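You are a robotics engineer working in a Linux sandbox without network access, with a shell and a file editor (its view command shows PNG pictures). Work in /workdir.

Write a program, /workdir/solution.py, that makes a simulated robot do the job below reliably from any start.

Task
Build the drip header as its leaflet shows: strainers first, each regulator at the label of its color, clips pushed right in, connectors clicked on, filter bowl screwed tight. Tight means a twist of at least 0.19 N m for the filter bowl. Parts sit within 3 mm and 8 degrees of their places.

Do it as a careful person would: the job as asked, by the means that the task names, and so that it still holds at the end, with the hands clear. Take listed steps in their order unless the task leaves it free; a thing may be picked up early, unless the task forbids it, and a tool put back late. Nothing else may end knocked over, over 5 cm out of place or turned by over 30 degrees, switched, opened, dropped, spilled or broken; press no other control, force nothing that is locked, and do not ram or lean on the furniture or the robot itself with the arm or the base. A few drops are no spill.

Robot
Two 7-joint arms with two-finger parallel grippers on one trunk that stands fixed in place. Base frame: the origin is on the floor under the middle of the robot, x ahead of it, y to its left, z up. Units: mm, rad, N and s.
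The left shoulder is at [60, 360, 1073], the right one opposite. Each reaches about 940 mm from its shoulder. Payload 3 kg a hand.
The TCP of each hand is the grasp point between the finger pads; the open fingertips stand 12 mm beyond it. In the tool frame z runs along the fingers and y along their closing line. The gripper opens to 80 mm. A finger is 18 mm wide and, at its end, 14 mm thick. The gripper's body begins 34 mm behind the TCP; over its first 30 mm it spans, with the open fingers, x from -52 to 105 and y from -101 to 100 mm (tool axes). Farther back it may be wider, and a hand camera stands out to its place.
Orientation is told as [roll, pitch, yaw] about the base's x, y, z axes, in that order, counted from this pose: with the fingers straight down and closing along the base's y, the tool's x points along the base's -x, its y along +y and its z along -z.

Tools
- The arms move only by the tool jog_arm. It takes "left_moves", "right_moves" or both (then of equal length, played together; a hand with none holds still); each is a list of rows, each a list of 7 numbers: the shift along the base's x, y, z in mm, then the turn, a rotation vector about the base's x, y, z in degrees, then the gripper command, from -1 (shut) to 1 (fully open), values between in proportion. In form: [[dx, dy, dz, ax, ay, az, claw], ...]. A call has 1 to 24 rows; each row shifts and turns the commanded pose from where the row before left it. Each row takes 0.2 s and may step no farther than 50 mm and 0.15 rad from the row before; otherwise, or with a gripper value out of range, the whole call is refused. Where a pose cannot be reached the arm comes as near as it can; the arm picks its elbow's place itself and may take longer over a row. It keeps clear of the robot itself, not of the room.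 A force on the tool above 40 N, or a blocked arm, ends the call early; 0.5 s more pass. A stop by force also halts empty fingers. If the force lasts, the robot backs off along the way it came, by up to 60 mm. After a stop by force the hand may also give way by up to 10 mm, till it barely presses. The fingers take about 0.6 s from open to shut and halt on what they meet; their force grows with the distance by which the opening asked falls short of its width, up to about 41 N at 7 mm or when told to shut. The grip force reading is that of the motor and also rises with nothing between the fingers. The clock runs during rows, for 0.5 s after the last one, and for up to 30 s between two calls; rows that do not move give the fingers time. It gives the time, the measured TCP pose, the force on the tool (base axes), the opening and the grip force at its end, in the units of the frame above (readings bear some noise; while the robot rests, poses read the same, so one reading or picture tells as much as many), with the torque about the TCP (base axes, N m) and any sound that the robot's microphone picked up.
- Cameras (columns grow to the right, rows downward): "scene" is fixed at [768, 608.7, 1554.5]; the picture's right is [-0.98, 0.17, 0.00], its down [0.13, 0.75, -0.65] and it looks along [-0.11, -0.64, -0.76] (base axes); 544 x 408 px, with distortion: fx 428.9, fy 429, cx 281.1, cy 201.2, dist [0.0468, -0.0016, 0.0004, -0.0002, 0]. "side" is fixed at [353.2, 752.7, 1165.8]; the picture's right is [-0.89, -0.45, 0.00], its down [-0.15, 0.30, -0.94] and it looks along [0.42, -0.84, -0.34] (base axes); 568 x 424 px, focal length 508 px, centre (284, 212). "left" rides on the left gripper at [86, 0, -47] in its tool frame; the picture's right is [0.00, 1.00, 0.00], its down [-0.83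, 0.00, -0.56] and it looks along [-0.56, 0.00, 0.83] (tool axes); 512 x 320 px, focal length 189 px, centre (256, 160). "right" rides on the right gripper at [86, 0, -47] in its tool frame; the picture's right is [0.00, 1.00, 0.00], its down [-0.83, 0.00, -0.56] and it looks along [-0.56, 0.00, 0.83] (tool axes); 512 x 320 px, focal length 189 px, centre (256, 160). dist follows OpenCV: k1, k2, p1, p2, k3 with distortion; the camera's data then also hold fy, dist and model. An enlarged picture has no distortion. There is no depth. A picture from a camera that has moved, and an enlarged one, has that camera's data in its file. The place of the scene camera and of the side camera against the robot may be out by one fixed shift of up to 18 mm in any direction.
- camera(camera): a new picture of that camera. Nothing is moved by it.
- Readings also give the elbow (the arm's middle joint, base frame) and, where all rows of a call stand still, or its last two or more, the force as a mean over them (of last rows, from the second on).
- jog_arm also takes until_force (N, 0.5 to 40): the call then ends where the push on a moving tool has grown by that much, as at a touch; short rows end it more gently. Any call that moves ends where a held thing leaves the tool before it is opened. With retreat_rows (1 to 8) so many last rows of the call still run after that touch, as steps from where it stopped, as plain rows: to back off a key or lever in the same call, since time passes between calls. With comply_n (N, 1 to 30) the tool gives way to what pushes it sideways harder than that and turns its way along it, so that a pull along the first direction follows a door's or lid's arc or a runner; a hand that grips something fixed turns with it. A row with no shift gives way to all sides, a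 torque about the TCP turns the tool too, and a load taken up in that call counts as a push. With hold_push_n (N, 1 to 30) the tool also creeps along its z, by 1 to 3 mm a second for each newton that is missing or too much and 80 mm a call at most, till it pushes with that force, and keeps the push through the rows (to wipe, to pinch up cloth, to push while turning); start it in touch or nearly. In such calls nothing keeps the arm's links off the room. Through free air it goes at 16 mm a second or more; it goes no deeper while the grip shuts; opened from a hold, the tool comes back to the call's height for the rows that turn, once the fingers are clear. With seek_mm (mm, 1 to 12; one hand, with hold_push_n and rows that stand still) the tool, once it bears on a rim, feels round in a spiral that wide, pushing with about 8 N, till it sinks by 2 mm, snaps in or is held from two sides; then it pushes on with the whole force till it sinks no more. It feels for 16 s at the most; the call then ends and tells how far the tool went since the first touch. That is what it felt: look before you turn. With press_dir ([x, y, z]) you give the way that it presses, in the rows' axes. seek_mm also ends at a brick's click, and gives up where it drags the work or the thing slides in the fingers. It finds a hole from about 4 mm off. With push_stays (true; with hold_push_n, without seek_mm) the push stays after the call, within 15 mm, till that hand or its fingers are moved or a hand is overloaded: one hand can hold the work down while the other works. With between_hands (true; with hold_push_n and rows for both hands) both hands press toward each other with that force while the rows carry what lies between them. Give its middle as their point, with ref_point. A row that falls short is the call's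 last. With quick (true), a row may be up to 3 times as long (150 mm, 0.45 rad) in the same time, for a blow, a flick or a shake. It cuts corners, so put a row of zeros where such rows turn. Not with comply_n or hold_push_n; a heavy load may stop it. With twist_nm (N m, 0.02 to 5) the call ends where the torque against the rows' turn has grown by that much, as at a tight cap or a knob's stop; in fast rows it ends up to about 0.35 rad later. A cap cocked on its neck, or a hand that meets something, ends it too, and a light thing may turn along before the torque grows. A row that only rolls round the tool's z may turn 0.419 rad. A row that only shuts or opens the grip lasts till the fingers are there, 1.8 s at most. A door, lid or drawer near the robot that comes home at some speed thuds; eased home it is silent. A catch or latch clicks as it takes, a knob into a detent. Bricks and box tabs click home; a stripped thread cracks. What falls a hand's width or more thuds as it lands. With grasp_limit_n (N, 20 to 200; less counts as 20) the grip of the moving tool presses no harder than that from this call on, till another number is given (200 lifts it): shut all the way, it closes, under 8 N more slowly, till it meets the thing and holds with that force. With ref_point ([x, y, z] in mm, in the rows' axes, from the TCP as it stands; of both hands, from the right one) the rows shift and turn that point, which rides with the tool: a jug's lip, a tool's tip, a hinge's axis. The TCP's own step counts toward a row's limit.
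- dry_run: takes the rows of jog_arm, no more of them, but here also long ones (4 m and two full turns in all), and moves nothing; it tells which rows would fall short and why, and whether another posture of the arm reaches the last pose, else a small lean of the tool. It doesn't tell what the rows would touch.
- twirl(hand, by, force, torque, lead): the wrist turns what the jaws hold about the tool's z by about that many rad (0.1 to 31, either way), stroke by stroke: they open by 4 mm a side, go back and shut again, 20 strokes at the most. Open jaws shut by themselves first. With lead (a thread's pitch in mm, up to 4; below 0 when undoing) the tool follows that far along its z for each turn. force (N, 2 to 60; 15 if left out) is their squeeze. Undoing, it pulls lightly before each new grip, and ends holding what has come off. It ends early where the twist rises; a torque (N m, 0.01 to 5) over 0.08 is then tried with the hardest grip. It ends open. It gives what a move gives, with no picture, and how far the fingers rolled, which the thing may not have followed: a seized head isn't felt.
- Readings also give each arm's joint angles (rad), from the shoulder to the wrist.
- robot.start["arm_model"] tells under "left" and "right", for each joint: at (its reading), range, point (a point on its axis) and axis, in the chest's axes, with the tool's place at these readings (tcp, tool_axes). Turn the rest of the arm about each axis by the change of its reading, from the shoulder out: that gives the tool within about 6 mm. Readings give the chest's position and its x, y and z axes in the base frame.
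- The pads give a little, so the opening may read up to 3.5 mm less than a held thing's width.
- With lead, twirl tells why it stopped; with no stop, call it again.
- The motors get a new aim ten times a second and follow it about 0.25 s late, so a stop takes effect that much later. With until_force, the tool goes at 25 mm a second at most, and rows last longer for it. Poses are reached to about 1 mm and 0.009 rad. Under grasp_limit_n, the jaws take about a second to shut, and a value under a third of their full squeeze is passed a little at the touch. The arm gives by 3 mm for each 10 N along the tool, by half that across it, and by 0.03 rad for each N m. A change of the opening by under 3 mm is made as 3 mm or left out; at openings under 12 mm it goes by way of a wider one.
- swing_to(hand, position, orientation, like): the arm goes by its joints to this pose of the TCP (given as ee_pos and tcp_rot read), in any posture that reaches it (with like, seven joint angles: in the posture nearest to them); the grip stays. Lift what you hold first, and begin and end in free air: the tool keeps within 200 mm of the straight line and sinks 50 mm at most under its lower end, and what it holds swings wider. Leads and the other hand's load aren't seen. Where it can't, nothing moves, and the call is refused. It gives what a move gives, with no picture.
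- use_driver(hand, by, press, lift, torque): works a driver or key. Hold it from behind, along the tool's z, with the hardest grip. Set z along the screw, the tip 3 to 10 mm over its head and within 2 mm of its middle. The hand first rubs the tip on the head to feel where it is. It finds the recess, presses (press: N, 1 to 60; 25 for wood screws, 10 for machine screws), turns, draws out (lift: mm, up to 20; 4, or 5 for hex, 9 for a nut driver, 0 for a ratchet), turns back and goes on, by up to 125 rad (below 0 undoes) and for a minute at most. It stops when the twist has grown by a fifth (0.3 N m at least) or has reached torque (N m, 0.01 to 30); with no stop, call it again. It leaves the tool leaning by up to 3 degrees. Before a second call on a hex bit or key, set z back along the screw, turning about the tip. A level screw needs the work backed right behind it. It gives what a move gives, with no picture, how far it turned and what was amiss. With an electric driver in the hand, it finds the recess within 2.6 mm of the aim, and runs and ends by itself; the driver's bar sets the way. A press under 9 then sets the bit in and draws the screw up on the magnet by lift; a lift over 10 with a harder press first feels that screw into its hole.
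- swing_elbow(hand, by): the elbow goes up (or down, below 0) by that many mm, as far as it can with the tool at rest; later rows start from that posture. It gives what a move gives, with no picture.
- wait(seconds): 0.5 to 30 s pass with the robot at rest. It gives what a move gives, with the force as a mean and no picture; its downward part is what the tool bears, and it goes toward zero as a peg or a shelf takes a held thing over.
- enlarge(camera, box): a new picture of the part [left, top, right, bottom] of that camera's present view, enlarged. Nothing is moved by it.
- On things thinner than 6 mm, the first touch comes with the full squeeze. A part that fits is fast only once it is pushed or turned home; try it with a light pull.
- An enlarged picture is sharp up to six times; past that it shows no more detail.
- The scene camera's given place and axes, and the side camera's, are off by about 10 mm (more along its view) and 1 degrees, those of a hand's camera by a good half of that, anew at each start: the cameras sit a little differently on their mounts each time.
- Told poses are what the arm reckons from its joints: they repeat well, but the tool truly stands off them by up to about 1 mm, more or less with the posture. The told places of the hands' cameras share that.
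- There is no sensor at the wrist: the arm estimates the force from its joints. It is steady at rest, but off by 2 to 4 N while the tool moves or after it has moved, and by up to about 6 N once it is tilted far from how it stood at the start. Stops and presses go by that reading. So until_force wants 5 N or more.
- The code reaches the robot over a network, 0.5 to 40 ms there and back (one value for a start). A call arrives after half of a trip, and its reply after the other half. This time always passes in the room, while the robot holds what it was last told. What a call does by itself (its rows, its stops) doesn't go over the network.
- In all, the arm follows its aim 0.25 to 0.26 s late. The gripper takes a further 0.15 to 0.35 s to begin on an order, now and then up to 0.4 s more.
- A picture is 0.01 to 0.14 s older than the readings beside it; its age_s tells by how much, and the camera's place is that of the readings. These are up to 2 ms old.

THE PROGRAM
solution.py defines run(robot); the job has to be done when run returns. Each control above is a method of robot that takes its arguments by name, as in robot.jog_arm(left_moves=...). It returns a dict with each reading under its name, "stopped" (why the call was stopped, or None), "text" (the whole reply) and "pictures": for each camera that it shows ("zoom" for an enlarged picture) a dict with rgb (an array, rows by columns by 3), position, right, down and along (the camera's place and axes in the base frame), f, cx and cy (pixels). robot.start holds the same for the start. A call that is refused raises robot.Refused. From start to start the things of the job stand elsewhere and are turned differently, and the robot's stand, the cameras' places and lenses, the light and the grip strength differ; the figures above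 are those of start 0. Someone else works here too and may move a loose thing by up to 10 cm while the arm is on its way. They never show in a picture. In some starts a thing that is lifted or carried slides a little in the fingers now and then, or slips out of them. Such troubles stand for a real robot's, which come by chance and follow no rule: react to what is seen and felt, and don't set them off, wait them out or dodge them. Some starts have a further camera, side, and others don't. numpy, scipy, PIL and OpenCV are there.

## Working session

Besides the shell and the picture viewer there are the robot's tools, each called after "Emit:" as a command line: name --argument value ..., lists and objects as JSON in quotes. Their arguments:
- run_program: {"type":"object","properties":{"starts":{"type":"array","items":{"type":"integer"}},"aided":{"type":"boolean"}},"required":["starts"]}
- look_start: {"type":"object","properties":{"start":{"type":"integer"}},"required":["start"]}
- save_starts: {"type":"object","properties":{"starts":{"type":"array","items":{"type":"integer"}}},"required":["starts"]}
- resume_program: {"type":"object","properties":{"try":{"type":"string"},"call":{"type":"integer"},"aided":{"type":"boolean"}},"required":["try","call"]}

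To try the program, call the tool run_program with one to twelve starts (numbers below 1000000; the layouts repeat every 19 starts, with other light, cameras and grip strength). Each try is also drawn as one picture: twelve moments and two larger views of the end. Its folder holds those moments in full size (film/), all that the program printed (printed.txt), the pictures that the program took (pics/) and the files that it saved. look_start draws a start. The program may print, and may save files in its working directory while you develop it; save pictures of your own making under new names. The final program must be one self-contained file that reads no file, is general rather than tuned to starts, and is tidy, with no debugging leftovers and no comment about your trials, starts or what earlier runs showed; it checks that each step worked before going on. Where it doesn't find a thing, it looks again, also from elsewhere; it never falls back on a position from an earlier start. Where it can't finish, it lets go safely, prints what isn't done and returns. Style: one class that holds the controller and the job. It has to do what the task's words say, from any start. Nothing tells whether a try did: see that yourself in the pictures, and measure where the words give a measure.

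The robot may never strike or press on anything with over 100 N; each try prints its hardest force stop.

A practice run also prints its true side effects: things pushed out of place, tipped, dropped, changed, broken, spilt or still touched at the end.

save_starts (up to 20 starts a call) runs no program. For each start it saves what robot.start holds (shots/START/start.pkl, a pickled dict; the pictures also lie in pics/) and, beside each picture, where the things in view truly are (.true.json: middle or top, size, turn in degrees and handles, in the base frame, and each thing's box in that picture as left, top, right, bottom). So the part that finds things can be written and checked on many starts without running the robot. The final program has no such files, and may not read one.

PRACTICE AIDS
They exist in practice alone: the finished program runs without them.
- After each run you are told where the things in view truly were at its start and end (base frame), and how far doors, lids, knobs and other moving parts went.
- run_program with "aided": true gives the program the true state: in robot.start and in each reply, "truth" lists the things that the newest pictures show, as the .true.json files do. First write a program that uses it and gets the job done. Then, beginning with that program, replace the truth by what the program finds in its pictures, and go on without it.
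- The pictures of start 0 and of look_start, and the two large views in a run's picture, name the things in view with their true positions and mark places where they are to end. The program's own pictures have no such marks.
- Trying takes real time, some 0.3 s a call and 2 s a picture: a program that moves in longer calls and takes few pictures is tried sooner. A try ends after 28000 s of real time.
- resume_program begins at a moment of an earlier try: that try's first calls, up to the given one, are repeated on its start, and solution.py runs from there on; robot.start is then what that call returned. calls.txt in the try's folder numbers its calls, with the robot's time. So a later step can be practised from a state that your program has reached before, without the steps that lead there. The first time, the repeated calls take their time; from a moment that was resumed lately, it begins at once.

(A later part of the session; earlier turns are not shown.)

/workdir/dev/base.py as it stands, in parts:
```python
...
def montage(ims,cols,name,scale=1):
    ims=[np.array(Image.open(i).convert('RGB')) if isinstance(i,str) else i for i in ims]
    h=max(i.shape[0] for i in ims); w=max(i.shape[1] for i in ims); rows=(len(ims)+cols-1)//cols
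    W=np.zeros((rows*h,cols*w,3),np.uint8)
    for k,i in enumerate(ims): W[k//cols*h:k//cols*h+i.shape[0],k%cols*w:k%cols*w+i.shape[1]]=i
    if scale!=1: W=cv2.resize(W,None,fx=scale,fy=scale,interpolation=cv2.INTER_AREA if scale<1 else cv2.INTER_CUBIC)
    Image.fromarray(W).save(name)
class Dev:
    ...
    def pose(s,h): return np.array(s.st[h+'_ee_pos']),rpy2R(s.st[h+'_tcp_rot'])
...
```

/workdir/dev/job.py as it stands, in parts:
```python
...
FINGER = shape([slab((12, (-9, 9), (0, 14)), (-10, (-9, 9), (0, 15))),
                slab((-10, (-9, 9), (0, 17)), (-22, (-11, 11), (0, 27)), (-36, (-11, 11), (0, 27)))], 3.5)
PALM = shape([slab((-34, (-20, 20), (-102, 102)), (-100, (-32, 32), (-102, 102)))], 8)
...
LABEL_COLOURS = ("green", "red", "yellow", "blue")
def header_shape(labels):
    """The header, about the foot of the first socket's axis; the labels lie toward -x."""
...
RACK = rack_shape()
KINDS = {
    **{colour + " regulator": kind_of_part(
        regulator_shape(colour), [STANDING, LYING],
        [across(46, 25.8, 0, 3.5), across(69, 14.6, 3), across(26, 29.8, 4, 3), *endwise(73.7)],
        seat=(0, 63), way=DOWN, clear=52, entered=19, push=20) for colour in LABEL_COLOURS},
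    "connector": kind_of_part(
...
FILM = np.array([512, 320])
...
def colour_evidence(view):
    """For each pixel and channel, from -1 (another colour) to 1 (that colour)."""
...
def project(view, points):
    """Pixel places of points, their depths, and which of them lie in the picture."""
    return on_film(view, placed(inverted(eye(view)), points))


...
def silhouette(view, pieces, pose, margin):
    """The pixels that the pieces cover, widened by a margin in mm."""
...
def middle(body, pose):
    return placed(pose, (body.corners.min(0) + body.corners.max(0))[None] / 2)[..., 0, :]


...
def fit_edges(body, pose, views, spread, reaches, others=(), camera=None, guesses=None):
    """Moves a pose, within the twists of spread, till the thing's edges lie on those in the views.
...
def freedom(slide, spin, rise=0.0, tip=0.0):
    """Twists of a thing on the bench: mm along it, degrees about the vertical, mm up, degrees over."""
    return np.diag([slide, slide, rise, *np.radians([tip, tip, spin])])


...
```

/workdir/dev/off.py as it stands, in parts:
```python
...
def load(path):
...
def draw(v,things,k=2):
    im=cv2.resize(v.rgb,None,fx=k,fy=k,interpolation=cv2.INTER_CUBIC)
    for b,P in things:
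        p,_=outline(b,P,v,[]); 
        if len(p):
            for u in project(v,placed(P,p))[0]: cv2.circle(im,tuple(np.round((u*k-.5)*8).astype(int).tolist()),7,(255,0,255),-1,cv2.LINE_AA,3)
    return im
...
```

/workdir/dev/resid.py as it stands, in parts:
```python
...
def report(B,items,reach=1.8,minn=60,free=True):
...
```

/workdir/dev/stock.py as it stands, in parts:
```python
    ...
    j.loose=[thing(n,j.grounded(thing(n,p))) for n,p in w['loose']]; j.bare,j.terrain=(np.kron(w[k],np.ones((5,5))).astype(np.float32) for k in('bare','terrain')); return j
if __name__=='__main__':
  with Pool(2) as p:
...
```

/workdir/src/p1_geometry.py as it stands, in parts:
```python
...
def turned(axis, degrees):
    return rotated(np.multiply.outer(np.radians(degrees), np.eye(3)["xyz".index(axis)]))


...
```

```bash
cd /workdir; cat runs/019_start34/log.txt | cut -c1-200 | sed -n 1,140p | grep -v "^ header"; head -5 runs/019_start36/calls.txt | cut -c1-300
```

```text
header left 10 [825.35 145.17 739.78] 0.83
header right 7 [824.66 145.82 740.01] 0.8
('green', 'red', 'yellow', 'blue')
green regulator 1 [ 935. -223.  778.] 1.00 0.73/0.73
red regulator 1 [ 758. -113.  777.] 1.00 0.73/0.70
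yellow regulator 1 [ 940. -171.  778.] 1.00 0.67/0.72
blue regulator 1 [ 754. -301.  761.] 0.35 0.83/0.68
connector 4 [ 657. -106.  753.] 0.00 0.75/0.72 [734. -44. 753.] 0.00 0.79/0.60 [ 638. -202.  752.] 0.00 0.56/0.63 [ 755. -336.  753.] 0.00 0.48/0.66
screen 1 [680. 214. 770.] 1.00 0.55/0.76
bowl 1 [913. 366. 766.] 0.00 0.50/0.66
clip 4 [700.  90. 750.] 1.00 0.80/0.75 [710.   1. 749.] 1.00 0.70/0.76 [623. 234. 749.] 1.00 0.78/0.78 [659. 158. 749.] 1.00 0.66/0.83
strainer 4 [639. 529. 767.] 1.00 0.46/0.76 [723. 211. 769.] 1.00 0.61/0.66 [666. 373. 769.] 1.00 0.50/0.69 [747. 340. 769.] 1.00 0.49/0.73
ERRAND 117.8 strainer left 0.02 0.0 [638.7  528.73 794.9 ] [-0.55 -0.17 -0.82] [ 0.56 -0.1  -0.82]
 hover [-0.76 -0.76  0.59] [-0.    0.01 -0.  ] 0.47 0.9
 hover [-0.85 -0.77  0.31] [-0.    0.01  0.  ] 0.55 0.92
 grip 5.6 37.8
 grip 5.6 36.9
 held [ 0.42 -0.71  0.19] [ 0.65 -1.29  0.48] 0.86
 eased False 5.73 [ 2.3 -0.3  1. ]
 seated [ 0.4  -0.6   1.47] [-0.01 -0.01  0.01] 0.17 0.78
ERRAND 189.3 strainer left 0.02 -130.0 [666.47 373.42 794.9 ] [-0.57  0.03 -0.82] [ 0.54 -0.2  -0.82]
 hover [-0.62  0.14  0.27] [0.   0.01 0.  ] 0.42 0.92
 hover [-0.91  0.34 -0.64] [0.   0.01 0.01] 0.56 0.85
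 grip 5.3 37.1
 grip 5.3 37.0
 held [-0.45 -0.1   0.45] [-0.49 -0.93 -0.36] 0.91
 eased False 6.1 [1.4 1.3 2. ]
 seated [ 0.17 -1.34  1.55] [-0.02  0.    0.01] 0.19 0.86
ERRAND 231.1 strainer left 0.05 -195.0 [746.51 339.84 794.9 ] [-0.39 -0.42 -0.82] [ 0.5  -0.29 -0.82]
 hover [-0.41 -0.32  0.2 ] [-0.01  0.01  0.  ] 0.37 0.92
 hover [-0.46 -0.3   0.06] [-0.01  0.01  0.01] 0.48 0.93
 grip 5.3 37.2
 grip 5.9 37.5
 held [-1.06 -0.71  1.45] [-0.18  0.5  -0.12] 0.86
 eased False 6.25 [1.7 0.3 1.5]
 seated [ 0.29 -0.82  1.19] [-0.01  0.    0.01] 0.15 0.87
ERRAND 275.9 strainer left 0.18 -65.0 [723.29 210.91 794.9 ] [ 0.57  0.09 -0.82] [ 0.54 -0.2  -0.82]
 hover [-0.15  0.07 -0.07] [ 0.   -0.01 -0.  ] 0.55 0.91
 hover [-0.25  0.21  0.24] [ 0.   -0.01 -0.01] 0.63 0.88
 grip 5.9 37.3
 grip 5.9 36.5
 held [-1.12 -0.85  1.02] [-0.   -0.54  0.01] 0.89
 eased False 6.95 [0.7 0.3 2.4]
 seated [ 0.48 -0.74  1.18] [-0.02  0.    0.01] 0.16 0.81
ERRAND 306.8 green regulator right 6.86 0.0 [ 934.82 -223.36  808.9 ] [ 0.8   0.16 -0.57] [ 0.71  0.41 -0.57]
 hover [0.08 0.34 0.85] [ 0. -0.  0.] 0.55 0.96
 hover [-0.25  0.3   1.43] [-0.   -0.    0.01] 0.59 0.96
 grip 0.0 27.5
SETBACK 331.2 the green regulator is not in the fingers
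green regulator 1 [ 932. -275.  754.] 0.00 0.78/0.71
red regulator 1 [ 757. -112.  778.] 1.00 0.71/0.69
yellow regulator 1 [ 940. -171.  778.] 1.00 0.68/0.69
blue regulator 1 [ 754. -300.  761.] 0.35 0.82/0.67
connector 4 [ 657. -106.  753.] 0.00 0.74/0.72 [734. -44. 753.] 0.00 0.80/0.59 [ 638. -202.  752.] 0.00 0.58/0.69 [ 755. -336.  753.] 0.00 0.48/0.72
screen 1 [680. 215. 770.] 1.00 0.55/0.75
bowl 1 [913. 366. 765.] 0.00 0.51/0.58
clip 4 [700.  90. 749.] 1.00 0.83/0.71 [710.   1. 749.] 1.00 0.68/0.74 [623. 235. 748.] 1.00 0.76/0.77 [659. 158. 749.] 1.00 0.70/0.76
ERRAND 394.9 yellow regulator right 7.35 -130.0 [ 940.18 -171.28  808.9 ] [ 0.7   0.08 -0.71] [ 0.66  0.24 -0.71]
 hover [0.31 0.12 0.64] [-0.   -0.01 -0.02] 0.48 0.91
 hover [0.12 0.19 1.98] [-0.   -0.01 -0.  ] 0.55 0.91
 grip 0.0 28.3
SETBACK 427.4 the yellow regulator is not in the fingers
green regulator 1 [ 932. -275.  754.] 0.00 0.78/0.67
red regulator 1 [ 758. -112.  777.] 1.00 0.72/0.70
yellow regulator 1 [ 904. -233.  755.] 0.00 0.76/0.63
blue regulator 1 [ 754. -301.  761.] 0.35 0.82/0.68
connector 4 [ 657. -105.  753.] 0.00 0.74/0.72 [734. -44. 753.] 0.00 0.80/0.63 [ 638. -203.  752.] 0.00 0.57/0.69 [ 755. -336.  753.] 0.00 0.47/0.72
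screen 1 [680. 214. 770.] 1.00 0.53/0.69
bowl 1 [912. 365. 766.] 0.00 0.51/0.55
clip 4 [700.  90. 749.] 1.00 0.84/0.82 [710.   1. 749.] 1.00 0.67/0.77 [623. 234. 748.] 1.00 0.78/0.78 [659. 158. 749.] 1.00 0.68/0.79
ERRAND 490.3 yellow regulator right 7.7 [ 670.   -273.15  754.8 ] [ 893.76 -229.83  757.8 ] [ 0.4  -0.13 -0.91] [-0.   -0.42 -0.91]
 hover [-0.85  0.09  0.07] [0.01 0.02 0.01] 0.72 0.9
 hover [-0.92  0.11 -0.52] [0.01 0.03 0.01] 0.76 0.91
 grip 27.2 37.0
 grip 27.2 36.4
 held [-0.35 -0.16  0.5 ] [ 0.18  0.5  -0.39] 0.9
ERRAND 539.4 yellow regulator right 0.94 -130.0 [ 670.29 -319.29  757.72] [-0.    0.42 -0.91] [ 0.79 -0.45 -0.42]
 hover [ 0.33 -1.86  0.23] [ 0.01  0.   -0.01] 0.66 0.95
 hover [ 0.4  -1.65  0.16] [ 0.01 -0.   -0.01] 0.64 0.95
 grip 25.2 37.5
 grip 25.2 36.8
 held [0.4  0.01 0.68] [ 0.05 -0.51  0.12] 0.95
 eased False 1.29 [ 1.1 -2.2  0.4]
 pushed True 1.05 [ 1.3 -2.7  1.1] []
 grip 25.2 36.6
 held [ 0.04 -0.06 -0.22] [ 0.02 -0.34  0.08] 0.94
 missing 1.17
 seated [-0.09  0.75  1.54] [ 0.    0.   -0.01] 0.44 0.98
ERRAND 572.9 blue regulator right 0.96 -195.0 [ 753.94 -307.95  768.04] [ 0.    0.76 -0.65] [ 0.32  0.12 -0.94]
 hover [-0.77 -0.02 -0.69] [ 0. -0. -0.] 0.74 0.88
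 hover [-0.69 -0.33 -0.96] [-0.01 -0.   -0.  ] 0.8 0.93
 grip 25.2 36.8
 grip 24.9 36.6
 held [-0.43  0.35  0.06] [ 0.1  -0.32 -0.04] 0.96
 eased False 0.69 [-0.4 -1.2  1.7]
 pushed True 0.61 [-1.  -0.5  0.9] []
 grip 24.9 36.7
 held [ 0.49  0.04 -0.21] [-0.16  0.22  0.05] 0.98
 missing 0.64
 seated [0.33 0.35 0.59] [ 0.01 -0.    0.  ] 0.52 0.95
ERRAND 614.8 red regulator left 0.02 -65.0 [ 754.72 -110.62  785.9 ] [ 0.49 -0.29 -0.82] [ 0.54 -0.2  -0.82]
 hover [ 0.53 -0.23  0.78] [-0.   -0.    0.01] 0.51 0.89
 hover [ 0.47 -0.27  1.5 ] [ 0.   -0.    0.01] 0.59 0.91
 grip 24.9 37.1
 grip 24.9 37.2
 held [ 0.73  0.04 -0.95] [ 0.13 -0.12  0.08] 0.89
 eased False 1.55 [ 2.5 -2.3  3.3]
 pushed True 1.66 [ 1.7 -1.   5.1] []
 grip 24.9 37.1
 held [-0.04  0.06 -0.12] [-0.18 -0.67 -0.15] 0.9
 missing 1.73
 pushed True 1.56 [ 0.5 -0.5  5.5] []
 grip 24.9 37.7
 held [-0.06 -0.03 -0.  ] [ 0.05 -0.19  0.01] 0.92
 missing 1.53
 pushed True 1.55 [ 1.3 -0.8  5.5] []
 grip 24.9 36.7
 held [-0.01  0.01 -0.05] [-0.01 -0.21 -0.03] 0.92
 missing 1.58
 seated [ 0.29 -0.27  1.96] [-0. -0.  0.] 0.54 0.89
SETBACK 664.8 no green regulator was found that can be taken to its place
green regulator 1 [ 932. -275.  755.] 0.00 0.78/0.71
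connector 4 [ 657. -106.  752.] 0.00 0.74/0.70 [734. -44. 753.] 0.00 0.80/0.62 [ 755. -336.  753.] 0.00 0.78/0.64 [ 638. -202.  752.] 0.00 0.56/0.67
screen 1 [680. 215. 770.] 1.00 0.53/0.75
bowl 1 [913. 366. 765.] 0.00 0.51/0.61
clip 4 [700.  90. 749.] 1.00 0.83/0.73 [710.   1. 749.] 1.00 0.70/0.79 [623. 235. 749.] 1.00 0.78/0.80 [659. 158. 749.] 1.00 0.63/0.82
SETBACK 726.4 no green regulator was found that can be taken to its place
green regulator 1 [ 932. -276.  754.] 0.00 0.77/0.70
connector 4 [734. -44. 752.] 0.00 0.81/0.55 [ 657. -106.  751.] 0.00 0.75/0.70 [ 755. -336.  752.] 0.00 0.77/0.66 [ 638. -203.  752.] 0.00 0.58/0.63
screen 1 [680. 215. 770.] 1.00 0.53/0.75
bowl 1 [913. 367. 766.] 0.00 0.51/0.65
clip 4 [700.  90. 749.] 1.00 0.82/0.66 [710.   1. 748.] 1.00 0.74/0.68 [623. 235. 748.] 1.00 0.74/0.74 [659. 158. 749.] 1.00 0.66/0.79
SETBACK 797.1 no green regulator was found that can be taken to its place
1 2.1 s jog_arm
2 4.8 s jog_arm
3 10.0 s jog_arm
4 10.1 s enlarge
5 15.4 s jog_arm
```

```bash
cd /workdir; awk '$2>300 && $2<340' runs/019_start34/calls.txt; ls runs/019_start34/pics | sed -n 1,200p | tr '\n' ' ' | cut -c1-1500; cat dev/show.py; ls runs/019_start34/film
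```

```text
142 303.6 s jog_arm
143 305.3 s jog_arm
144 306.8 s jog_arm
145 306.8 s enlarge
146 314.8 s jog_arm
147 315.9 s jog_arm
148 321.4 s jog_arm
149 322.1 s jog_arm
150 322.1 s enlarge
151 323.4 s jog_arm
152 323.4 s enlarge
153 324.6 s jog_arm
154 329.5 s jog_arm
155 331.2 s jog_arm
156 333.1 s jog_arm
157 334.7 s jog_arm
000_left.json 000_left.png 000_right.json 000_right.png 000_scene.json 000_scene.png 000_side.json 000_side.png 005_zoom.json 005_zoom.png 009_zoom.json 009_zoom.png 012_zoom.json 012_zoom.png 014_zoom.json 014_zoom.png 016_zoom.json 016_zoom.png 019_zoom.json 019_zoom.png 024_zoom.json 024_zoom.png 028_zoom.json 028_zoom.png 031_zoom.json 031_zoom.png 033_zoom.json 033_zoom.png 035_zoom.json 035_zoom.png 038_zoom.json 038_zoom.png 042_zoom.json 042_zoom.png 045_zoom.json 045_zoom.png 047_zoom.json 047_zoom.png 051_zoom.json 051_zoom.png 056_zoom.json 056_zoom.png 062_zoom.json 062_zoom.png 064_zoom.json 064_zoom.png 067_zoom.json 067_zoom.png 070_zoom.json 070_zoom.png 075_zoom.json 075_zoom.png 080_zoom.json 080_zoom.png 082_zoom.json 082_zoom.png 094_zoom.json 094_zoom.png 101_zoom.json 101_zoom.png 105_zoom.json 105_zoom.png 107_zoom.json 107_zoom.png 118_zoom.json 118_zoom.png 126_zoom.json 126_zoom.png 130_zoom.json 130_zoom.png 132_zoom.json 132_zoom.png 144_zoom.json 144_zoom.png 152_zoom.json 152_zoom.png 154_zoom.json 154_zoom.png 157_zoom.json 157_zoom.png 166_zoom.json 166_zoom.png 174_zoom.json 174_zoom.png 180_zoom.json 180_zoom.png 182_zoom.json 182_zoom.png 192_zoom.json 192_zoom.png 196_zoom.json 196_zoom.png 198_zoom.json 198_zoom.png 200_zoom.json 200_zoom.png 202_zoom.json 202_zoom.png 204_zoom.json 204_zoom.png 208_zoom.json 208_zoom.png 211_zoom.json 211_zoom.png 213_zoom.json 213_zoom.png 216_zoom.json 216_zoom.png 218_zoom.json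 218_zoom.png 220_zoom.js
import sys,glob,cv2,numpy as np
from base import montage
run=glob.glob(f'/workdir/runs/{sys.argv[1]}*')[0]; F=sorted(glob.glob(run+'/pics/*zoom.png'),key=lambda f:int(f.split('/')[-1].split('_')[0]))
ims=[]
for k in sys.argv[2:]:
    im=cv2.imread(F[int(k)])[...,::-1].copy(); cv2.putText(im,k,(5,20),0,.7,(255,255,0),2); ims.append(im)
montage(ims,3,'/tmp/a.png'); print(len(F))
00_0s.png
01_28s.png
02_66s.png
03_95s.png
04_153s.png
05_221s.png
06_281s.png
07_391s.png
08_487s.png
09_604s.png
10_834s.png
11_883s.png
```

```bash
cd /workdir; cat > dev/pics.py <<'E'
import sys,glob,cv2,numpy as np
from base import montage
run=glob.glob(f'/workdir/runs/{sys.argv[1]}*')[0]
ims=[]
for k in sys.argv[2:]:
    f=glob.glob(f'{run}/pics/{int(k):03d}_*.png')[0]
    im=cv2.imread(f)[...,::-1].copy(); cv2.putText(im,k,(5,20),0,.7,(255,255,0),2); ims.append(im)
montage(ims,2 if len(ims) in (2,4) else 3,'/tmp/a.png')
E
dev/py dev/pics.py 019_start34 152 154 157 166; sed -n 150,165p runs/019_start34/calls.txt
```

```text
150 322.1 s enlarge
151 323.4 s jog_arm
152 323.4 s enlarge
153 324.6 s jog_arm
154 329.5 s jog_arm
155 331.2 s jog_arm
156 333.1 s jog_arm
157 334.7 s jog_arm
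158 340.0 s jog_arm
159 340.7 s jog_arm
160 345.9 s jog_arm
161 345.9 s enlarge
162 351.3 s jog_arm
163 356.2 s jog_arm
164 356.3 s enlarge
165 358.4 s jog_arm
```

View /tmp/a.png

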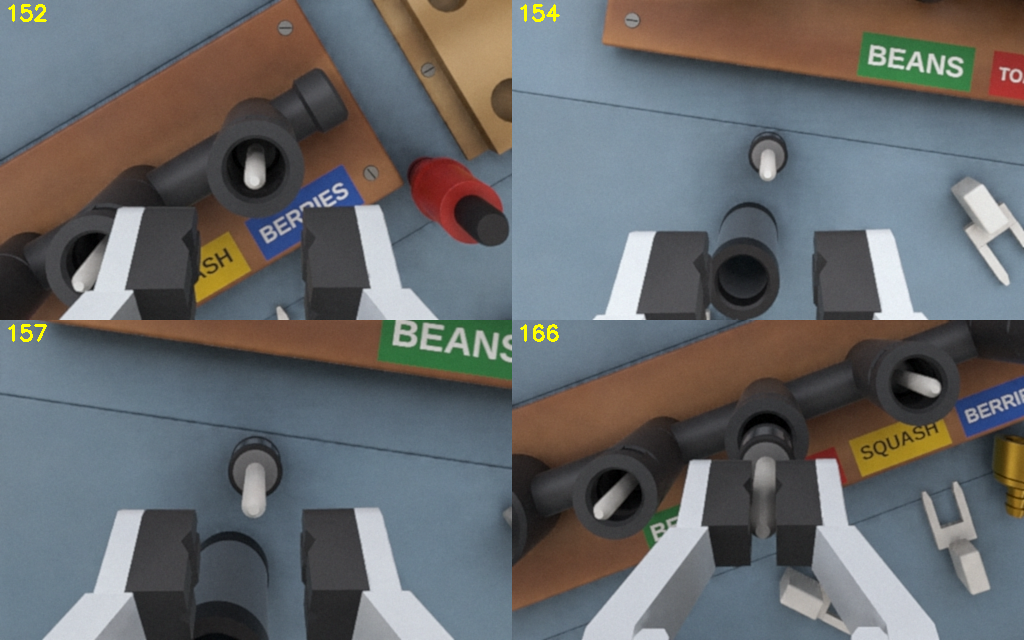

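```bash
cd /workdir; dev/py dev/pics.py 019_start34 180 182 192 196 198 200
```

```text
(no output)
```

View /tmp/a.png

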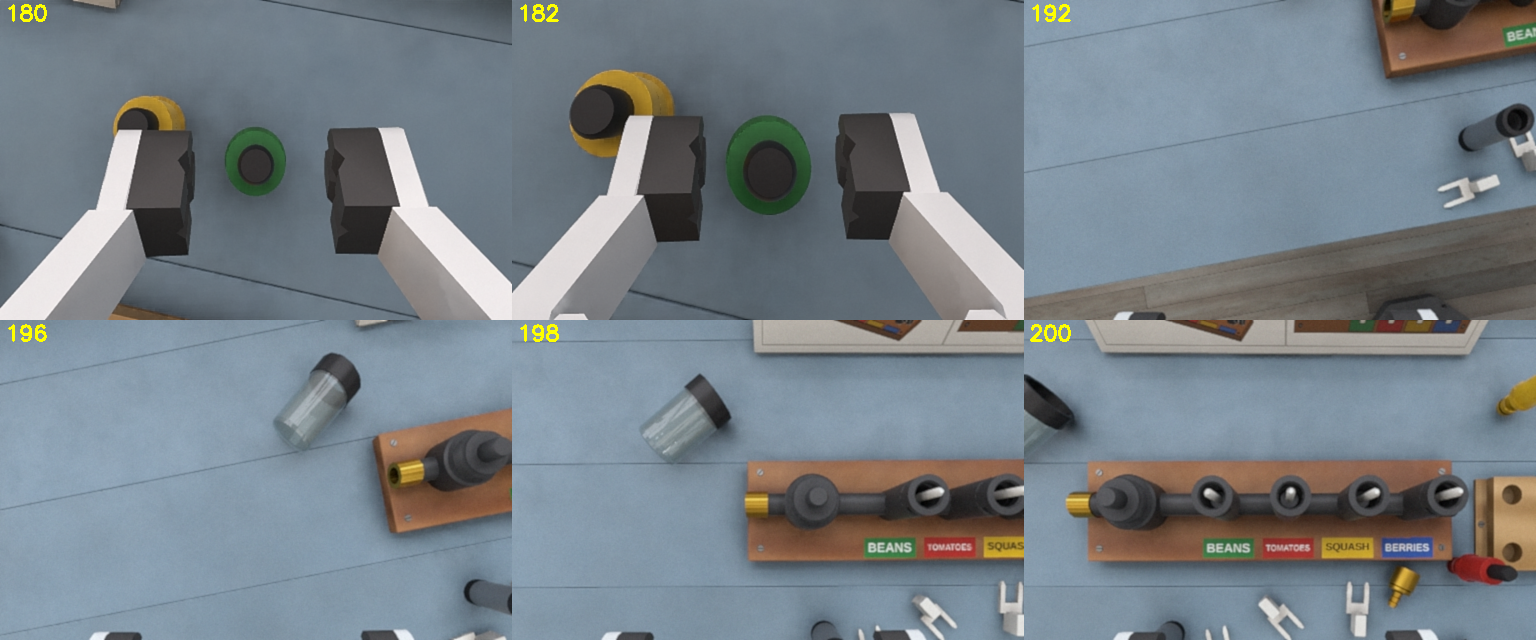

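```bash
cd /workdir; cat dev/resid.py; cat dev/base.py | head -60; cat dev/off.py | head -60; python3 - <<'E'
import json,glob
d=json.load(open(sorted(glob.glob('/workdir/shots/0/pics/*scene.true.json'))[0])) if glob.glob('/workdir/shots/0/pics/*scene.true.json') else None
print(json.dumps(d)[:3500])
E
```

```text
from off import *
def groups(B,pts,dirs):
    """label, and two offset directions per sample"""
    lab=np.full(len(pts),'',object); D=np.zeros((len(pts),2,3))
    for n,p in enumerate(B.pieces):
        if p.barrel:
            F,z0,z1,r0,r1=p.barrel; q=placed(inverted(F),pts); r=np.hypot(q[:,0],q[:,1]); rad=np.c_[q[:,:2]/(r[:,None]+1e-9),0*r]@F[:3,:3].T; ax=F[:3,2]; par=np.abs(dirs@ax)
            for nm,m in[(f'circ r{r0} z{z0}',(abs(r-r0)<.05)&(abs(q[:,2]-z0)<.06)&(par<.1)),(f'circ r{r1} z{z1}',(abs(r-r1)<.05)&(abs(q[:,2]-z1)<.06)&(par<.1)),(f'sil r{r0} z{z0}-{z1}',(par>.8)&(q[:,2]>z0)&(q[:,2]<z1)&(abs(r-r0-(r1-r0)*(q[:,2]-z0)/(z1-z0))<.05))]:
                m&=lab==''; lab[m]=nm; D[m,0]=rad[m]; D[m,1]=ax*(nm[0]=='c')
    for i in np.flatnonzero(lab==''):
        a=np.abs(dirs[i]).argmax(); o=[k for k in range(3) if k!=a]; lab[i]='line '+' '.join(f'{"xyz"[k]}{pts[i,k]:.1f}' for k in o) if abs(dirs[i,a])>.999 else 'slant'; D[i]=np.eye(3)[o]
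    return lab,D
def report(B,items,reach=1.8,minn=60,free=True):
    R={}
    for P,v,oth in items:
        if free:
            sp=np.c_[eye(v)[:3,:2].T,np.zeros((2,3))]*1.5; P,s=fit_edges(B,P,[v],sp,(1.5,1),oth)
            if s<.35: continue
        pts,dirs=outline(B,P,v,oth)
        if len(pts)<10: continue
        n,c=edge_planes(v,placed(P,pts),dirs@P[:3,:3].T,reach); miss=(n*placed(inverted(eye(v))@P,pts)).sum(1); nb=n@(inverted(eye(v))@P)[:3,:3]
        lab,D=groups(B,pts,dirs); J=np.einsum('nij,nj->ni',D,nb)
        for l in set(lab): m=lab==l; R.setdefault(l,[]).append(np.c_[J[m],miss[m],c[m]])
    for l in sorted(R):
        A=np.vstack(R[l]); n0=len(A); A=A[A[:,3]>2.5]
        if len(A)<minn: continue
        x=np.zeros(2)
        for _ in range(10):
            r=A[:,2]+A[:,:2]@x; w=np.minimum(A[:,3]/12,1)/(1+(r/.35)**2); x-=np.linalg.solve(A[:,:2].T@(w[:,None]*A[:,:2])+.002*w.sum()*np.eye(2),A[:,:2].T@(w*r)+.002*w.sum()*x)
        print(f'  {l:26s} n={n0:6d} sharp={len(A)/n0:.2f} c={np.median(A[:,3]):4.0f} med={np.median(abs(A[:,2])):.2f}->{np.median(abs(r)):.2f} d={x}')
import numpy as np, pickle, json, glob, cv2
from scipy.spatial.transform import Rotation as Rot
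from PIL import Image
np.set_printoptions(precision=2,suppress=True,linewidth=160)
DOWN=np.diag([-1.,1,-1])
def rv(v): return Rot.from_rotvec(v).as_matrix()
def logR(R): return Rot.from_matrix(R).as_rotvec()
def rpy2R(r): return Rot.from_euler('xyz',r).as_matrix()@DOWN
def R2rpy(R): return Rot.from_matrix(R@DOWN.T).as_euler('xyz')
def tool(az,tilt,up=True):
    """fingers lean toward azimuth az by tilt (deg); camera on the upper (far) side if up"""
    a,t=np.radians(az),np.radians(tilt)
    u=np.array([np.cos(a),np.sin(a),0]); z=u*np.sin(t)+np.array([0,0,-np.cos(t)])
    x=u*np.cos(t)+np.array([0,0,np.sin(t)])
    if not up: x=-x
    return np.c_[x,np.cross(z,x),z]
class Kin:
    def __init__(s,start,h):
        m=start['arm_model'][h]; c=np.array(start['chest position'])
        s.q0=np.array(m['at']); s.lim=np.array(m['range']); s.P=np.array(m['point'])+c; s.A=np.array(m['axis']); s.A/=np.linalg.norm(s.A,axis=1)[:,None]
        s.p=np.array(m['tcp'])+c; s.R=np.array(m['tool_axes']).T
    def fk(s,q):
        R=np.eye(3); t=np.zeros(3); P=[];A=[]
        for i in range(7):
            P.append(R@s.P[i]+t); A.append(R@s.A[i])
            Ri=cv2.Rodrigues(s.A[i]*(q[i]-s.q0[i]))[0]
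            t=t+R@(s.P[i]-Ri@s.P[i]); R=R@Ri
        return R@s.p+t,R@s.R,np.array(P),np.array(A)
    def ik(s,p,R,q,it=100):
        q=np.array(q,float)
        for _ in range(it):
            pp,RR,P,A=s.fk(q)
            e=np.r_[(p-pp)/300,cv2.Rodrigues(R@RR.T)[0].ravel()]
            if np.abs(e).max()<1e-3: return q,True
            J=np.r_[np.cross(A,pp-P).T/300,A.T]
            n=np.linalg.norm(e); 
            if n>.4: e*=.4/n
            dq=J.T@np.linalg.solve(J@J.T+1e-3*np.eye(6),e)
            q=np.clip(q+dq,s.lim[:,0]+.03,s.lim[:,1]-.03)
        return q,False
def loadpic(path):
    d=json.load(open(path+'.json')); d={k:(np.array(v) if isinstance(v,list) else v) for k,v in d.items()}
    d['rgb']=np.array(Image.open(path+'.png').convert('RGB')); return d
def ray(p,u,v):
    x=(u-p['cx'])/p['f']; y=(v-p['cy'])/p['f']
    d=p['along']+x*p['right']+y*p['down']; return d/np.linalg.norm(d)
def onz(p,u,v,z):
    d=ray(p,u,v); return p['position']+d*(z-p['position'][2])/d[2]
def proj(p,X):
    d=np.asarray(X,float)-p['position']; z=d@p['along']
    return np.stack([p['cx']+p['f']*(d@p['right'])/z,p['cy']+p['f']*(d@p['down'])/z],-1)
def montage(ims,cols,name,scale=1):
    ims=[np.array(Image.open(i).convert('RGB')) if isinstance(i,str) else i for i in ims]
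    h=max(i.shape[0] for i in ims); w=max(i.shape[1] for i in ims); rows=(len(ims)+cols-1)//cols
    W=np.zeros((rows*h,cols*w,3),np.uint8)
    for k,i in enumerate(ims): W[k//cols*h:k//cols*h+i.shape[0],k%cols*w:k%cols*w+i.shape[1]]=i
    if scale!=1: W=cv2.resize(W,None,fx=scale,fy=scale,interpolation=cv2.INTER_AREA if scale<1 else cv2.INTER_CUBIC)
    Image.fromarray(W).save(name)
class Dev:
    def __init__(s,robot):
import sys,time,pickle,json; sys.path.insert(0,'/workdir/dev')
from job import *
import job
from base import montage
np.set_printoptions(precision=2,suppress=True,linewidth=170)
def load(path):
    cams={h:Record(mount=TOLD_MOUNT.copy(),tint=None) for h in SIDES}
    V=[Record(**v) for v in pickle.load(open(path,'rb'))]
    for v in V:
        v.camera=cams[v.hand]; v.smooth=cv2.GaussianBlur(v.rgb.astype(np.float32),(0,0),.7)
        v.own_hand=[Record(body=FINGER,pose=v.tool@turned('z',a)@shifted(y=40)) for a in(0,180)]+[Record(body=PALM,pose=v.tool)]; v.open=~np.any([silhouette(v,e.body.pieces,e.pose,1) for e in v.own_hand],0)
    for h in cams: cams[h].tint=bench_tint([v for v in V if v.hand==h][:6])
    for v in V: v.evidence=colour_evidence(v)
    return V,cams
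PAL=np.array([(110,150,190),(0,255,255),(255,255,255),(0,0,0),(90,90,120),(150,80,40),(240,190,130),(255,255,0),(255,0,0),(0,200,0),(0,0,255)],np.uint8)
def classes(v):
    e=v.evidence[...,:11]; im=PAL[e.argmax(2)]; im[e.max(2)<=0]=(255,0,255); return im
def draw(v,things,k=2):
    im=cv2.resize(v.rgb,None,fx=k,fy=k,interpolation=cv2.INTER_CUBIC)
    for b,P in things:
        p,_=outline(b,P,v,[]); 
        if len(p):
            for u in project(v,placed(P,p))[0]: cv2.circle(im,tuple(np.round((u*k-.5)*8).astype(int).tolist()),7,(255,0,255),-1,cv2.LINE_AA,3)
    return im
def truth(i):
    T={}
    for c in('scene','side','left','right'):
        import glob
        for f in glob.glob(f'/workdir/shots/{i}/**/*{c}*.true.json',recursive=True):
            d=json.load(open(f)); d=d['things'] if isinstance(d,dict) else d
            for t in d: T[t['name'],tuple(t['centre'])]=t
    return list(T.values())
def calibrated(i):
    V,cams=load(f'/workdir/data/v{i}.pkl'); cal=pickle.load(open('/workdir/data/cal.pkl','rb'))
    for h in cams: cams[h].mount=cal[i,h][1]
    P=cal[i,'left'][0].copy(); P[:3,3]=(P[:3,3]+cal[i,'right'][0][:3,3])/2
    return V,P
{"time_s": 0.0, "things": [{"name": "mesh strainer", "centre": [715.0, 183.0, 769.0], "size": [20.0, 19.0, 58.0], "yaw": -63.0, "tilt": 0, "foot_top_z": [740.0, 798.0], "box": [265, 287, 275, 306]}, {"name": "green flow regulator", "centre": [877.0, -457.0, 777.0], "size": [30.0, 30.0, 74.0], "yaw": -88.0, "tilt": 0, "foot_top_z": [740.0, 814.0], "box": [173, 92, 186, 117]}, {"name": "locking clip", "centre": [592.0, 121.0, 749.0], "size": [25.0, 57.0, 18.0], "yaw": -57.0, "tilt": 0, "foot_top_z": [740.0, 758.0], "box": [308, 255, 333, 279]}, {"name": "mesh strainer", "centre": [607.0, 186.0, 769.0], "size": [20.0, 19.0, 58.0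], "yaw": 81.0, "tilt": 0, "foot_top_z": [740.0, 798.0], "box": [316, 281, 326, 300]}, {"name": "red flow regulator", "centre": [723.0, -318.0, 781.0], "size": [30.0, 30.0, 74.0], "yaw": -90.0, "tilt": 0, "foot_top_z": [744.0, 818.0], "box": [233, 117, 244, 139]}, {"name": "locking clip", "centre": [599.0, 5.0, 749.0], "size": [25.0, 57.0, 18.0], "yaw": -123.0, "tilt": 0, "foot_top_z": [740.0, 758.0], "box": [293, 218, 319, 231]}, {"name": "mesh strainer", "centre": [653.0, 240.0, 769.0], "size": [20.0, 19.0, 58.0], "yaw": 64.0, "tilt": 0, "foot_top_z": [740.0, 798.0], "box": [299, 309, 310, 328]}, {"name": "yellow flow regulator", "centre": [787.0, -318.0, 781.0], "size": [30.0, 30.0, 74.0], "yaw": -90.0, "tilt": 0, "foot_top_z": [744.0, 818.0], "box": [209, 119, 221, 141]}, {"name": "locking clip", "centre": [618.0, -90.0, 749.0], "size": [25.0, 57.0, 18.0], "yaw": 16.0, "tilt": 0, "foot_top_z": [740.0, 758.0], "box": [284, 184, 301, 206]}, {"name": "mesh strainer", "centre": [621.0, 308.0, 769.0], "size": [20.0, 19.0, 58.0], "yaw": -49.0, "tilt": 0, "foot_top_z": [740.0, 798.0], "box": [324, 342, 335, 360]}, {"name": "blue flow regulator", "centre": [723.0, -382.0, 781.0], "size": [30.0, 30.0, 74.0], "yaw": -90.0, "tilt": 0, "foot_top_z": [744.0, 818.0], "box": [230, 102, 242, 123]}, {"name": "locking clip", "centre": [615.0, -186.0, 749.0], "size": [25.0, 57.0, 18.0], "yaw": 68.0, "tilt": 0, "foot_top_z": [740.0, 758.0], "box": [275, 162, 297, 174]}, {"name": "filter screen", "centre": [725.0, 282.0, 770.0], "size": [30.0, 29.0, 60.0], "yaw": -137.0, "tilt": 0, "foot_top_z": [740.0, 800.0], "box": [264, 329, 280, 358]}, {"name": "hose connector", "centre": [707.0, -256.0, 753.0], "size": [27.0, 26.0, 44.0], "yaw": 77.0, "tilt": 90, "foot_top_z": [740.0, 766.0], "box":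 [239, 146, 256, 157]}, {"name": "hose connector", "centre": [634.0, -339.0, 753.0], "size": [27.0, 26.0, 44.0], "yaw": 130.0, "tilt": 90, "foot_top_z": [740.0, 766.0], "box": [263, 121, 279, 134]}, {"name": "hose connector", "centre": [613.0, -266.0, 753.0], "size": [27.0, 26.0, 44.0], "yaw": 15.0, "tilt": 90, "foot_top_z": [740.0, 766.0], "box": [276, 139, 289, 155]}]}
```

```bash
cd /workdir; cat > dev/dumps.py <<'E'
from off import *
import glob
def body_of(n):
    return header_shape(LABEL_COLOURS) if n=='header' else RACK if n=='rack' else KINDS[n].body
_B={}
def B(n):
    if n not in _B: _B[n]=body_of(n)
    return _B[n]
def mkview(d):
    v=Record(hand=d['hand'],tool=d['tool'],camera=Record(mount=d['mount'],tint=d['tint']),f=d['f'],centre=d['centre'])
    v.rgb=cv2.imdecode(d['png'],1); v.smooth=cv2.GaussianBlur(v.rgb.astype(np.float32),(0,0),.7)
    v.own_hand=[Record(body=b,pose=p) for b,p in zip((FINGER,FINGER,PALM),d['hand_poses'])]
    v.open=~np.any([silhouette(v,e.body.pieces,e.pose,1) for e in v.own_hand],0)
    return v
def dumps(runs,tag=None,name=None,evidence=False):
    for f in sorted(sum([glob.glob(f'/workdir/runs/{r}*/dump*.pkl') for r in runs.split(',')],[])):
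        d=pickle.load(open(f,'rb'))
        if (tag and d['tag']!=tag) or (name and name not in d['name']): continue
        r=Record(file=f,tag=d['tag'],name=d['name'],pose=d['pose'],body=B(d['name']),views=[mkview(v) for v in d['views']],others=[Record(name=n,body=B(n),pose=p) for n,p in d['others']],raw=d)
        if evidence:
            for v in r.views: v.evidence=colour_evidence(v)
        yield r
def crop(v,body,P,k=3,size=130,overlay=True):
    im=draw(v,[(body,P)] if overlay else [],k); c=project(v,middle(body,P)[None])[0][0]*k
    im=np.pad(im,((size*k,)*2,(size*k,)*2,(0,0))); x,y=np.clip(c,0,FILM*k).astype(int)
    return im[y:y+2*size*k,x:x+2*size*k]
E
cat > /tmp/t.py <<'E'
from dumps import *
D=list(dumps('019','hover','regulator'))
print(len(D))
ims=[]
for d in D:
    print(d.file[-25:],d.name,d.pose[:3,3],d.pose[2,2])
for i in (0,1,5,6,9,10):
    d=D[i]; ims.append(crop(d.views[1],d.body,d.pose,3,80))
montage(ims,3,'/tmp/a.png')
E
dev/py /tmp/t.py
```

```text
27
s/019_start19/dump013.pkl blue regulator [ 722.76 -381.72  745.63] 0.9999983548539437
s/019_start19/dump017.pkl green regulator [ 877.1  -456.8   740.08] 0.9999954377891107
s/019_start19/dump021.pkl red regulator [ 722.84 -317.63  745.83] 0.9999976532780924
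s/019_start19/dump025.pkl yellow regulator [ 786.69 -317.58  745.99] 0.9999982628720786
s/019_start26/dump013.pkl blue regulator [ 749.19 -441.88  755.82] -0.02000373047399481
s/019_start26/dump017.pkl green regulator [ 813.92 -459.63  742.47] 0.9999942202058516
s/019_start26/dump023.pkl red regulator [ 723.39 -318.06  746.13] 0.9999920168028592
s/019_start26/dump027.pkl yellow regulator [ 852.45 -285.05  756.08] -0.02936045024696492
s/019_start26/dump029.pkl yellow regulator [ 842.21 -474.18  756.  ] -0.03552485095891629
s/019_start27/dump013.pkl red regulator [ 774.15 -218.83  745.02] 0.999996137428379
s/019_start27/dump017.pkl yellow regulator [ 838.12 -218.58  745.11] 0.9999990951503802
s/019_start27/dump021.pkl green regulator [ 926.3  -331.66  739.5 ] 0.9999986777433584
s/019_start27/dump025.pkl blue regulator [ 772.72 -282.24  744.7 ] 0.9999933645960932
s/019_start32/dump013.pkl green regulator [ 844.87 -455.79  739.77] 0.9999986414114236
s/019_start32/dump018.pkl red regulator [ 722.97 -317.26  745.23] 0.9999997279132553
s/019_start32/dump022.pkl yellow regulator [ 819.01 -378.38  741.88] 0.9999989146195635
s/019_start32/dump026.pkl blue regulator [ 784.46 -495.46  741.97] 0.9999952448322409
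s/019_start34/dump013.pkl green regulator [ 934.57 -223.06  739.9 ] 0.9999997721719097
s/019_start34/dump014.pkl yellow regulator [ 940.31 -171.09  739.96] 0.9999820815280024
s/019_start34/dump015.pkl yellow regulator [ 868.02 -222.    755.55] -0.027717315218261956
s/019_start34/dump017.pkl yellow regulator [ 670.52 -274.94  755.21] -0.015061751375826334
s/019_start34/dump021.pkl blue regulator [ 753.38 -266.32  748.84] 0.35038221248503376
s/019_start34/dump025.pkl red regulator [ 758.21 -112.67  739.92] 0.9999975322349026
s/019_start36/dump013.pkl yellow regulator [ 917.55 -185.5   739.77] 0.9999989721886537
s/019_start36/dump017.pkl red regulator [ 722.63 -168.19  745.48] 0.9999782512920469
s/019_start36/dump021.pkl blue regulator [ 653.64 -307.5   741.8 ] 0.9999976119091811
s/019_start36/dump025.pkl green regulator [ 896.41 -259.91  739.76] 0.9999995524349042
```

View /tmp/a.png

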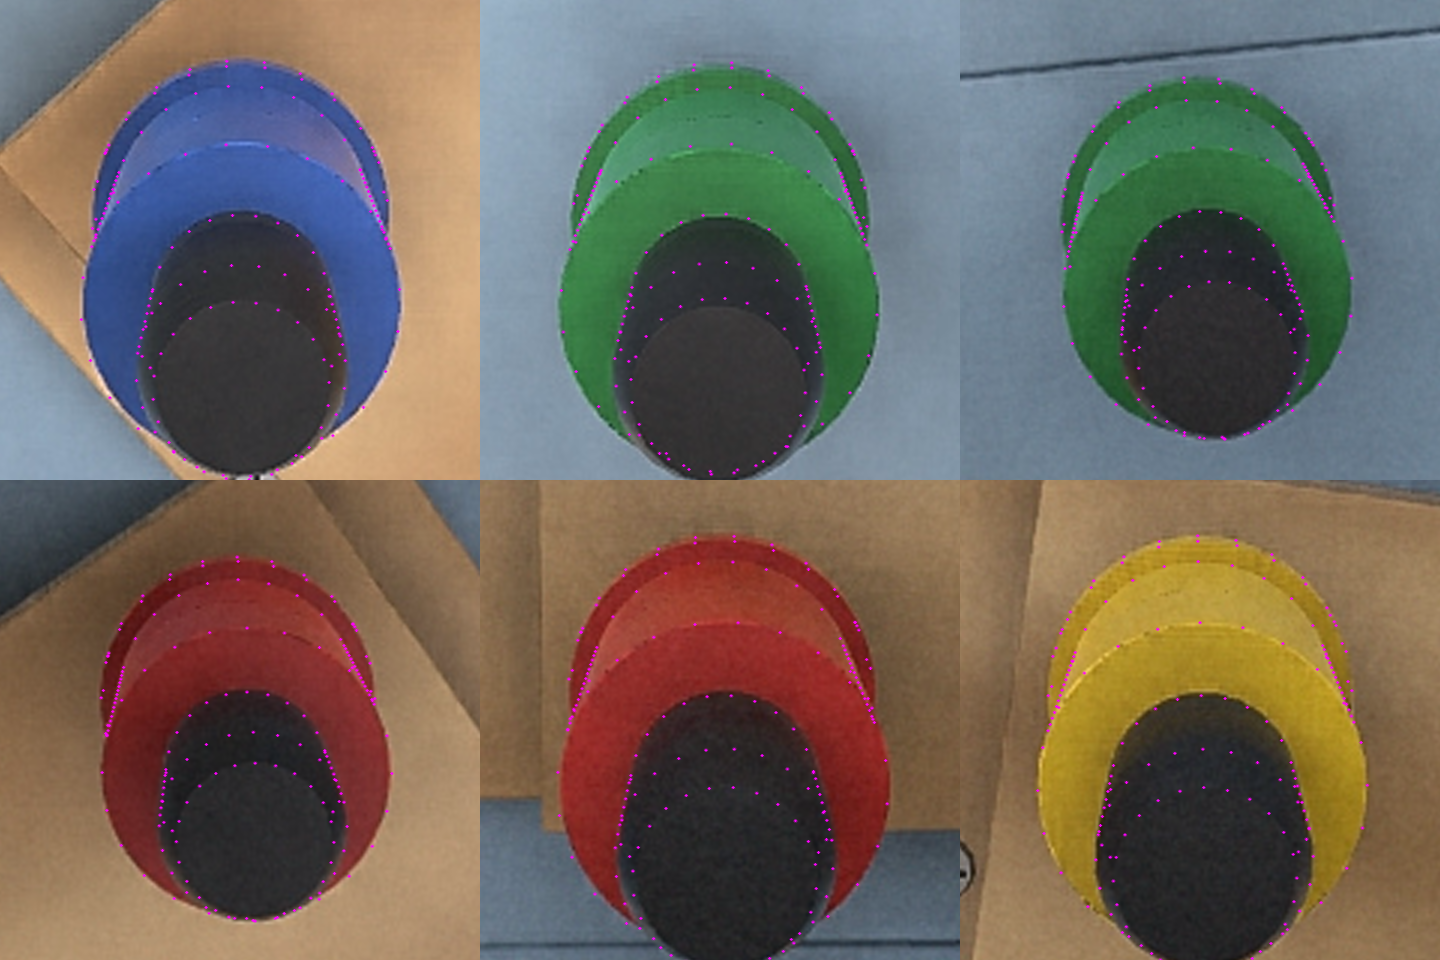

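```bash
cd /workdir; cat > dev/shapefit.py <<'E'
from dumps import *
from resid import report
def items(name,runs='019'):
    out=[]
    for d in dumps(runs,None,name):
        if d.tag=='held': continue
        P=d.pose.copy()
        up=P[2,2]>.99
        if not up and abs(P[2,2])>.1: continue
        if up and d.tag=='hover':
            z=P[2,3]; P[:3,:3]=(turned('z',np.degrees(np.arctan2(P[1,0],P[0,0]))))[:3,:3]; P[2,3]=744 if z>743.5 else 740
        if d.name=='bowl' and d.tag=='seated': continue
        P,e=fit_edges(d.body,P,d.views,freedom(2,3,0 if up else 1,0 if up else 1),(3,2,1.5,1),d.others)
        if e>.5: out+=[(P,v,d.others) for v in d.views]
    return out,d.body
if __name__=='__main__':
    for n in sys.argv[2:]:
        I,b=items(n,sys.argv[1]); print(n,len(I)); report(b,I,free=False,reach=1.5)
E
dev/py dev/shapefit.py 019 regulator strainer connector screen bowl
```

```text
regulator 75
  circ r10 z17.6             n=   111 sharp=1.00 c=  24 med=0.26->0.23 d=[-0.41  0.01]
  circ r10.3 z10.5           n=   153 sharp=0.99 c=  25 med=0.32->0.21 d=[-0.24  0.19]
  circ r12.9 z27.3           n=   812 sharp=1.00 c=  17 med=0.12->0.11 d=[0.08 0.26]
  circ r12.9 z55.5           n=  1681 sharp=1.00 c=  26 med=0.17->0.13 d=[0.09 0.13]
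  circ r14.9 z23.8           n=   975 sharp=1.00 c=  28 med=0.19->0.18 d=[ 0.05 -0.21]
  circ r14.9 z27.3           n=  1065 sharp=1.00 c=  27 med=0.16->0.11 d=[0.15 0.17]
  circ r6 z73.7              n=  1734 sharp=0.91 c=  18 med=0.22->0.27 d=[0.17 0.22]
  circ r7.2 z10.5            n=   118 sharp=1.00 c=  29 med=0.30->0.20 d=[-0.2   0.13]
  circ r7.2 z55.5            n=   879 sharp=1.00 c=  24 med=0.10->0.07 d=[0.11 0.13]
  circ r7.4 z70              n=  1686 sharp=0.82 c=  24 med=0.15->0.15 d=[ 0.12 -0.01]
  circ r9.7 z0               n=   139 sharp=1.00 c=  37 med=0.30->0.25 d=[-0.32 -0.2 ]
  sil r12.9 z27.3-55.5       n=  2080 sharp=1.00 c=  24 med=0.16->0.09 d=[0.15 0.  ]
  sil r14.9 z23.8-27.3       n=   260 sharp=1.00 c=  28 med=0.10->0.06 d=[0.06 0.  ]
  sil r7.2 z55.5-70          n=  1196 sharp=1.00 c=  23 med=0.09->0.06 d=[0.07 0.  ]
  sil r7.4 z70-73.7          n=   300 sharp=0.72 c=  15 med=0.45->0.38 d=[0.59 0.  ]
  sil r9.7 z0-10.5           n=    96 sharp=1.00 c=  34 med=0.19->0.15 d=[-0.09  0.  ]
strainer 72
  circ r10.2 z16.5           n=  1032 sharp=1.00 c=  38 med=0.38->0.12 d=[-0.33 -0.28]
  circ r10.2 z17.8           n=  1037 sharp=1.00 c=  38 med=0.43->0.12 d=[-0.34 -1.3 ]
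  circ r2.1 z58.2            n=  1728 sharp=0.94 c=  35 med=0.47->0.30 d=[-0.15  1.29]
  circ r3.3 z18.4            n=   718 sharp=0.98 c=  28 med=0.11->0.10 d=[0.11 0.46]
  circ r3.3 z54              n=  1728 sharp=0.87 c=  53 med=0.16->0.14 d=[ 0.18 -0.72]
  circ r7.5 z17.8            n=   977 sharp=1.00 c=  51 med=0.38->0.09 d=[ 0.38 -0.08]
  circ r7.5 z18.4            n=   977 sharp=1.00 c=  51 med=0.37->0.09 d=[ 0.38 -0.6 ]
  circ r9.8 z0               n=   549 sharp=1.00 c=  37 med=0.10->0.09 d=[0.05 0.09]
  circ r9.8 z16.5            n=   418 sharp=1.00 c=  32 med=0.13->0.13 d=[ 0.06 -0.33]
  sil r3.3 z18.4-54          n=  3344 sharp=1.00 c=  54 med=0.12->0.09 d=[0.1 0. ]
  sil r3.3 z54-58.2          n=   576 sharp=0.97 c=  46 med=0.59->0.22 d=[0.9 0. ]
  sil r9.8 z0-16.5           n=  1232 sharp=1.00 c=  39 med=0.09->0.09 d=[-0.03  0.  ]
connector 62
  circ r11.6 z26.2           n=  1103 sharp=0.99 c=  21 med=0.40->0.35 d=[-0.26 -0.09]
  circ r12.2 z21             n=   810 sharp=1.00 c=  31 med=0.23->0.24 d=[0.01 0.06]
  circ r13.1 z0              n=   995 sharp=1.00 c=  26 med=0.21->0.18 d=[0.18 0.21]
  circ r13.1 z21             n=   966 sharp=1.00 c=  30 med=0.36->0.28 d=[ 0.18 -0.22]
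  circ r4.5 z44              n=  1218 sharp=1.00 c=  29 med=0.24->0.20 d=[-0.25 -0.04]
  circ r5.1 z26.2            n=   520 sharp=0.98 c=  25 med=0.30->0.21 d=[-0.01  0.32]
  sil r12.2 z21-26.2         n=   326 sharp=0.98 c=  24 med=0.38->0.17 d=[0.37 0.  ]
  sil r13.1 z0-21            n=  1454 sharp=1.00 c=  24 med=0.17->0.12 d=[0.16 0.  ]
  sil r5.1 z26.2-44          n=  1296 sharp=1.00 c=  23 med=0.29->0.29 d=[0.07 0.  ]
screen 15
  circ r10.1 z60             n=   360 sharp=1.00 c=  17 med=0.12->0.09 d=[-0.02 -0.39]
  circ r14.1 z8.6            n=   166 sharp=1.00 c=  33 med=0.21->0.11 d=[ 0.19 -0.19]
  circ r14.9 z52             n=   172 sharp=0.99 c=  27 med=0.15->0.11 d=[0.02 0.76]
  circ r14.9 z60             n=   360 sharp=0.97 c=  42 med=0.17->0.12 d=[0.18 0.01]
  circ r15.2 z0              n=   139 sharp=1.00 c=  31 med=0.34->0.15 d=[-0.21  1.22]
  circ r15.2 z8.6            n=   182 sharp=1.00 c=  31 med=0.48->0.50 d=[-0.09 -0.34]
  sil r14.1 z8.6-52          n=   492 sharp=1.00 c=  27 med=0.28->0.21 d=[0.12 0.  ]
  sil r14.9 z52-60           n=   120 sharp=0.95 c=  46 med=0.10->0.10 d=[-0.02  0.  ]
  sil r15.2 z0-8.6           n=   150 sharp=1.00 c=  30 med=0.21->0.21 d=[-0.16  0.  ]
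bowl 16
  circ r21.3 z85.5           n=   249 sharp=0.83 c=   9 med=0.37->0.35 d=[ 0.09 -0.26]
  circ r23.8 z82.8           n=   264 sharp=0.88 c=  13 med=0.36->0.31 d=[-0.19 -0.03]
  circ r24 z20               n=   143 sharp=0.92 c=  34 med=0.30->0.22 d=[0.19 0.02]
  circ r25.7 z0              n=   194 sharp=0.96 c=  45 med=0.22->0.23 d=[-0.06  0.06]
  circ r25.8 z20             n=   200 sharp=0.90 c=  40 med=0.35->0.34 d=[-0.15  0.1 ]
  sil r24 z20-82.8           n=   684 sharp=1.00 c=  18 med=0.23->0.22 d=[0.06 0.  ]
  sil r25.7 z0-20            n=   224 sharp=1.00 c=  43 med=0.18->0.17 d=[-0.05  0.  ]
```

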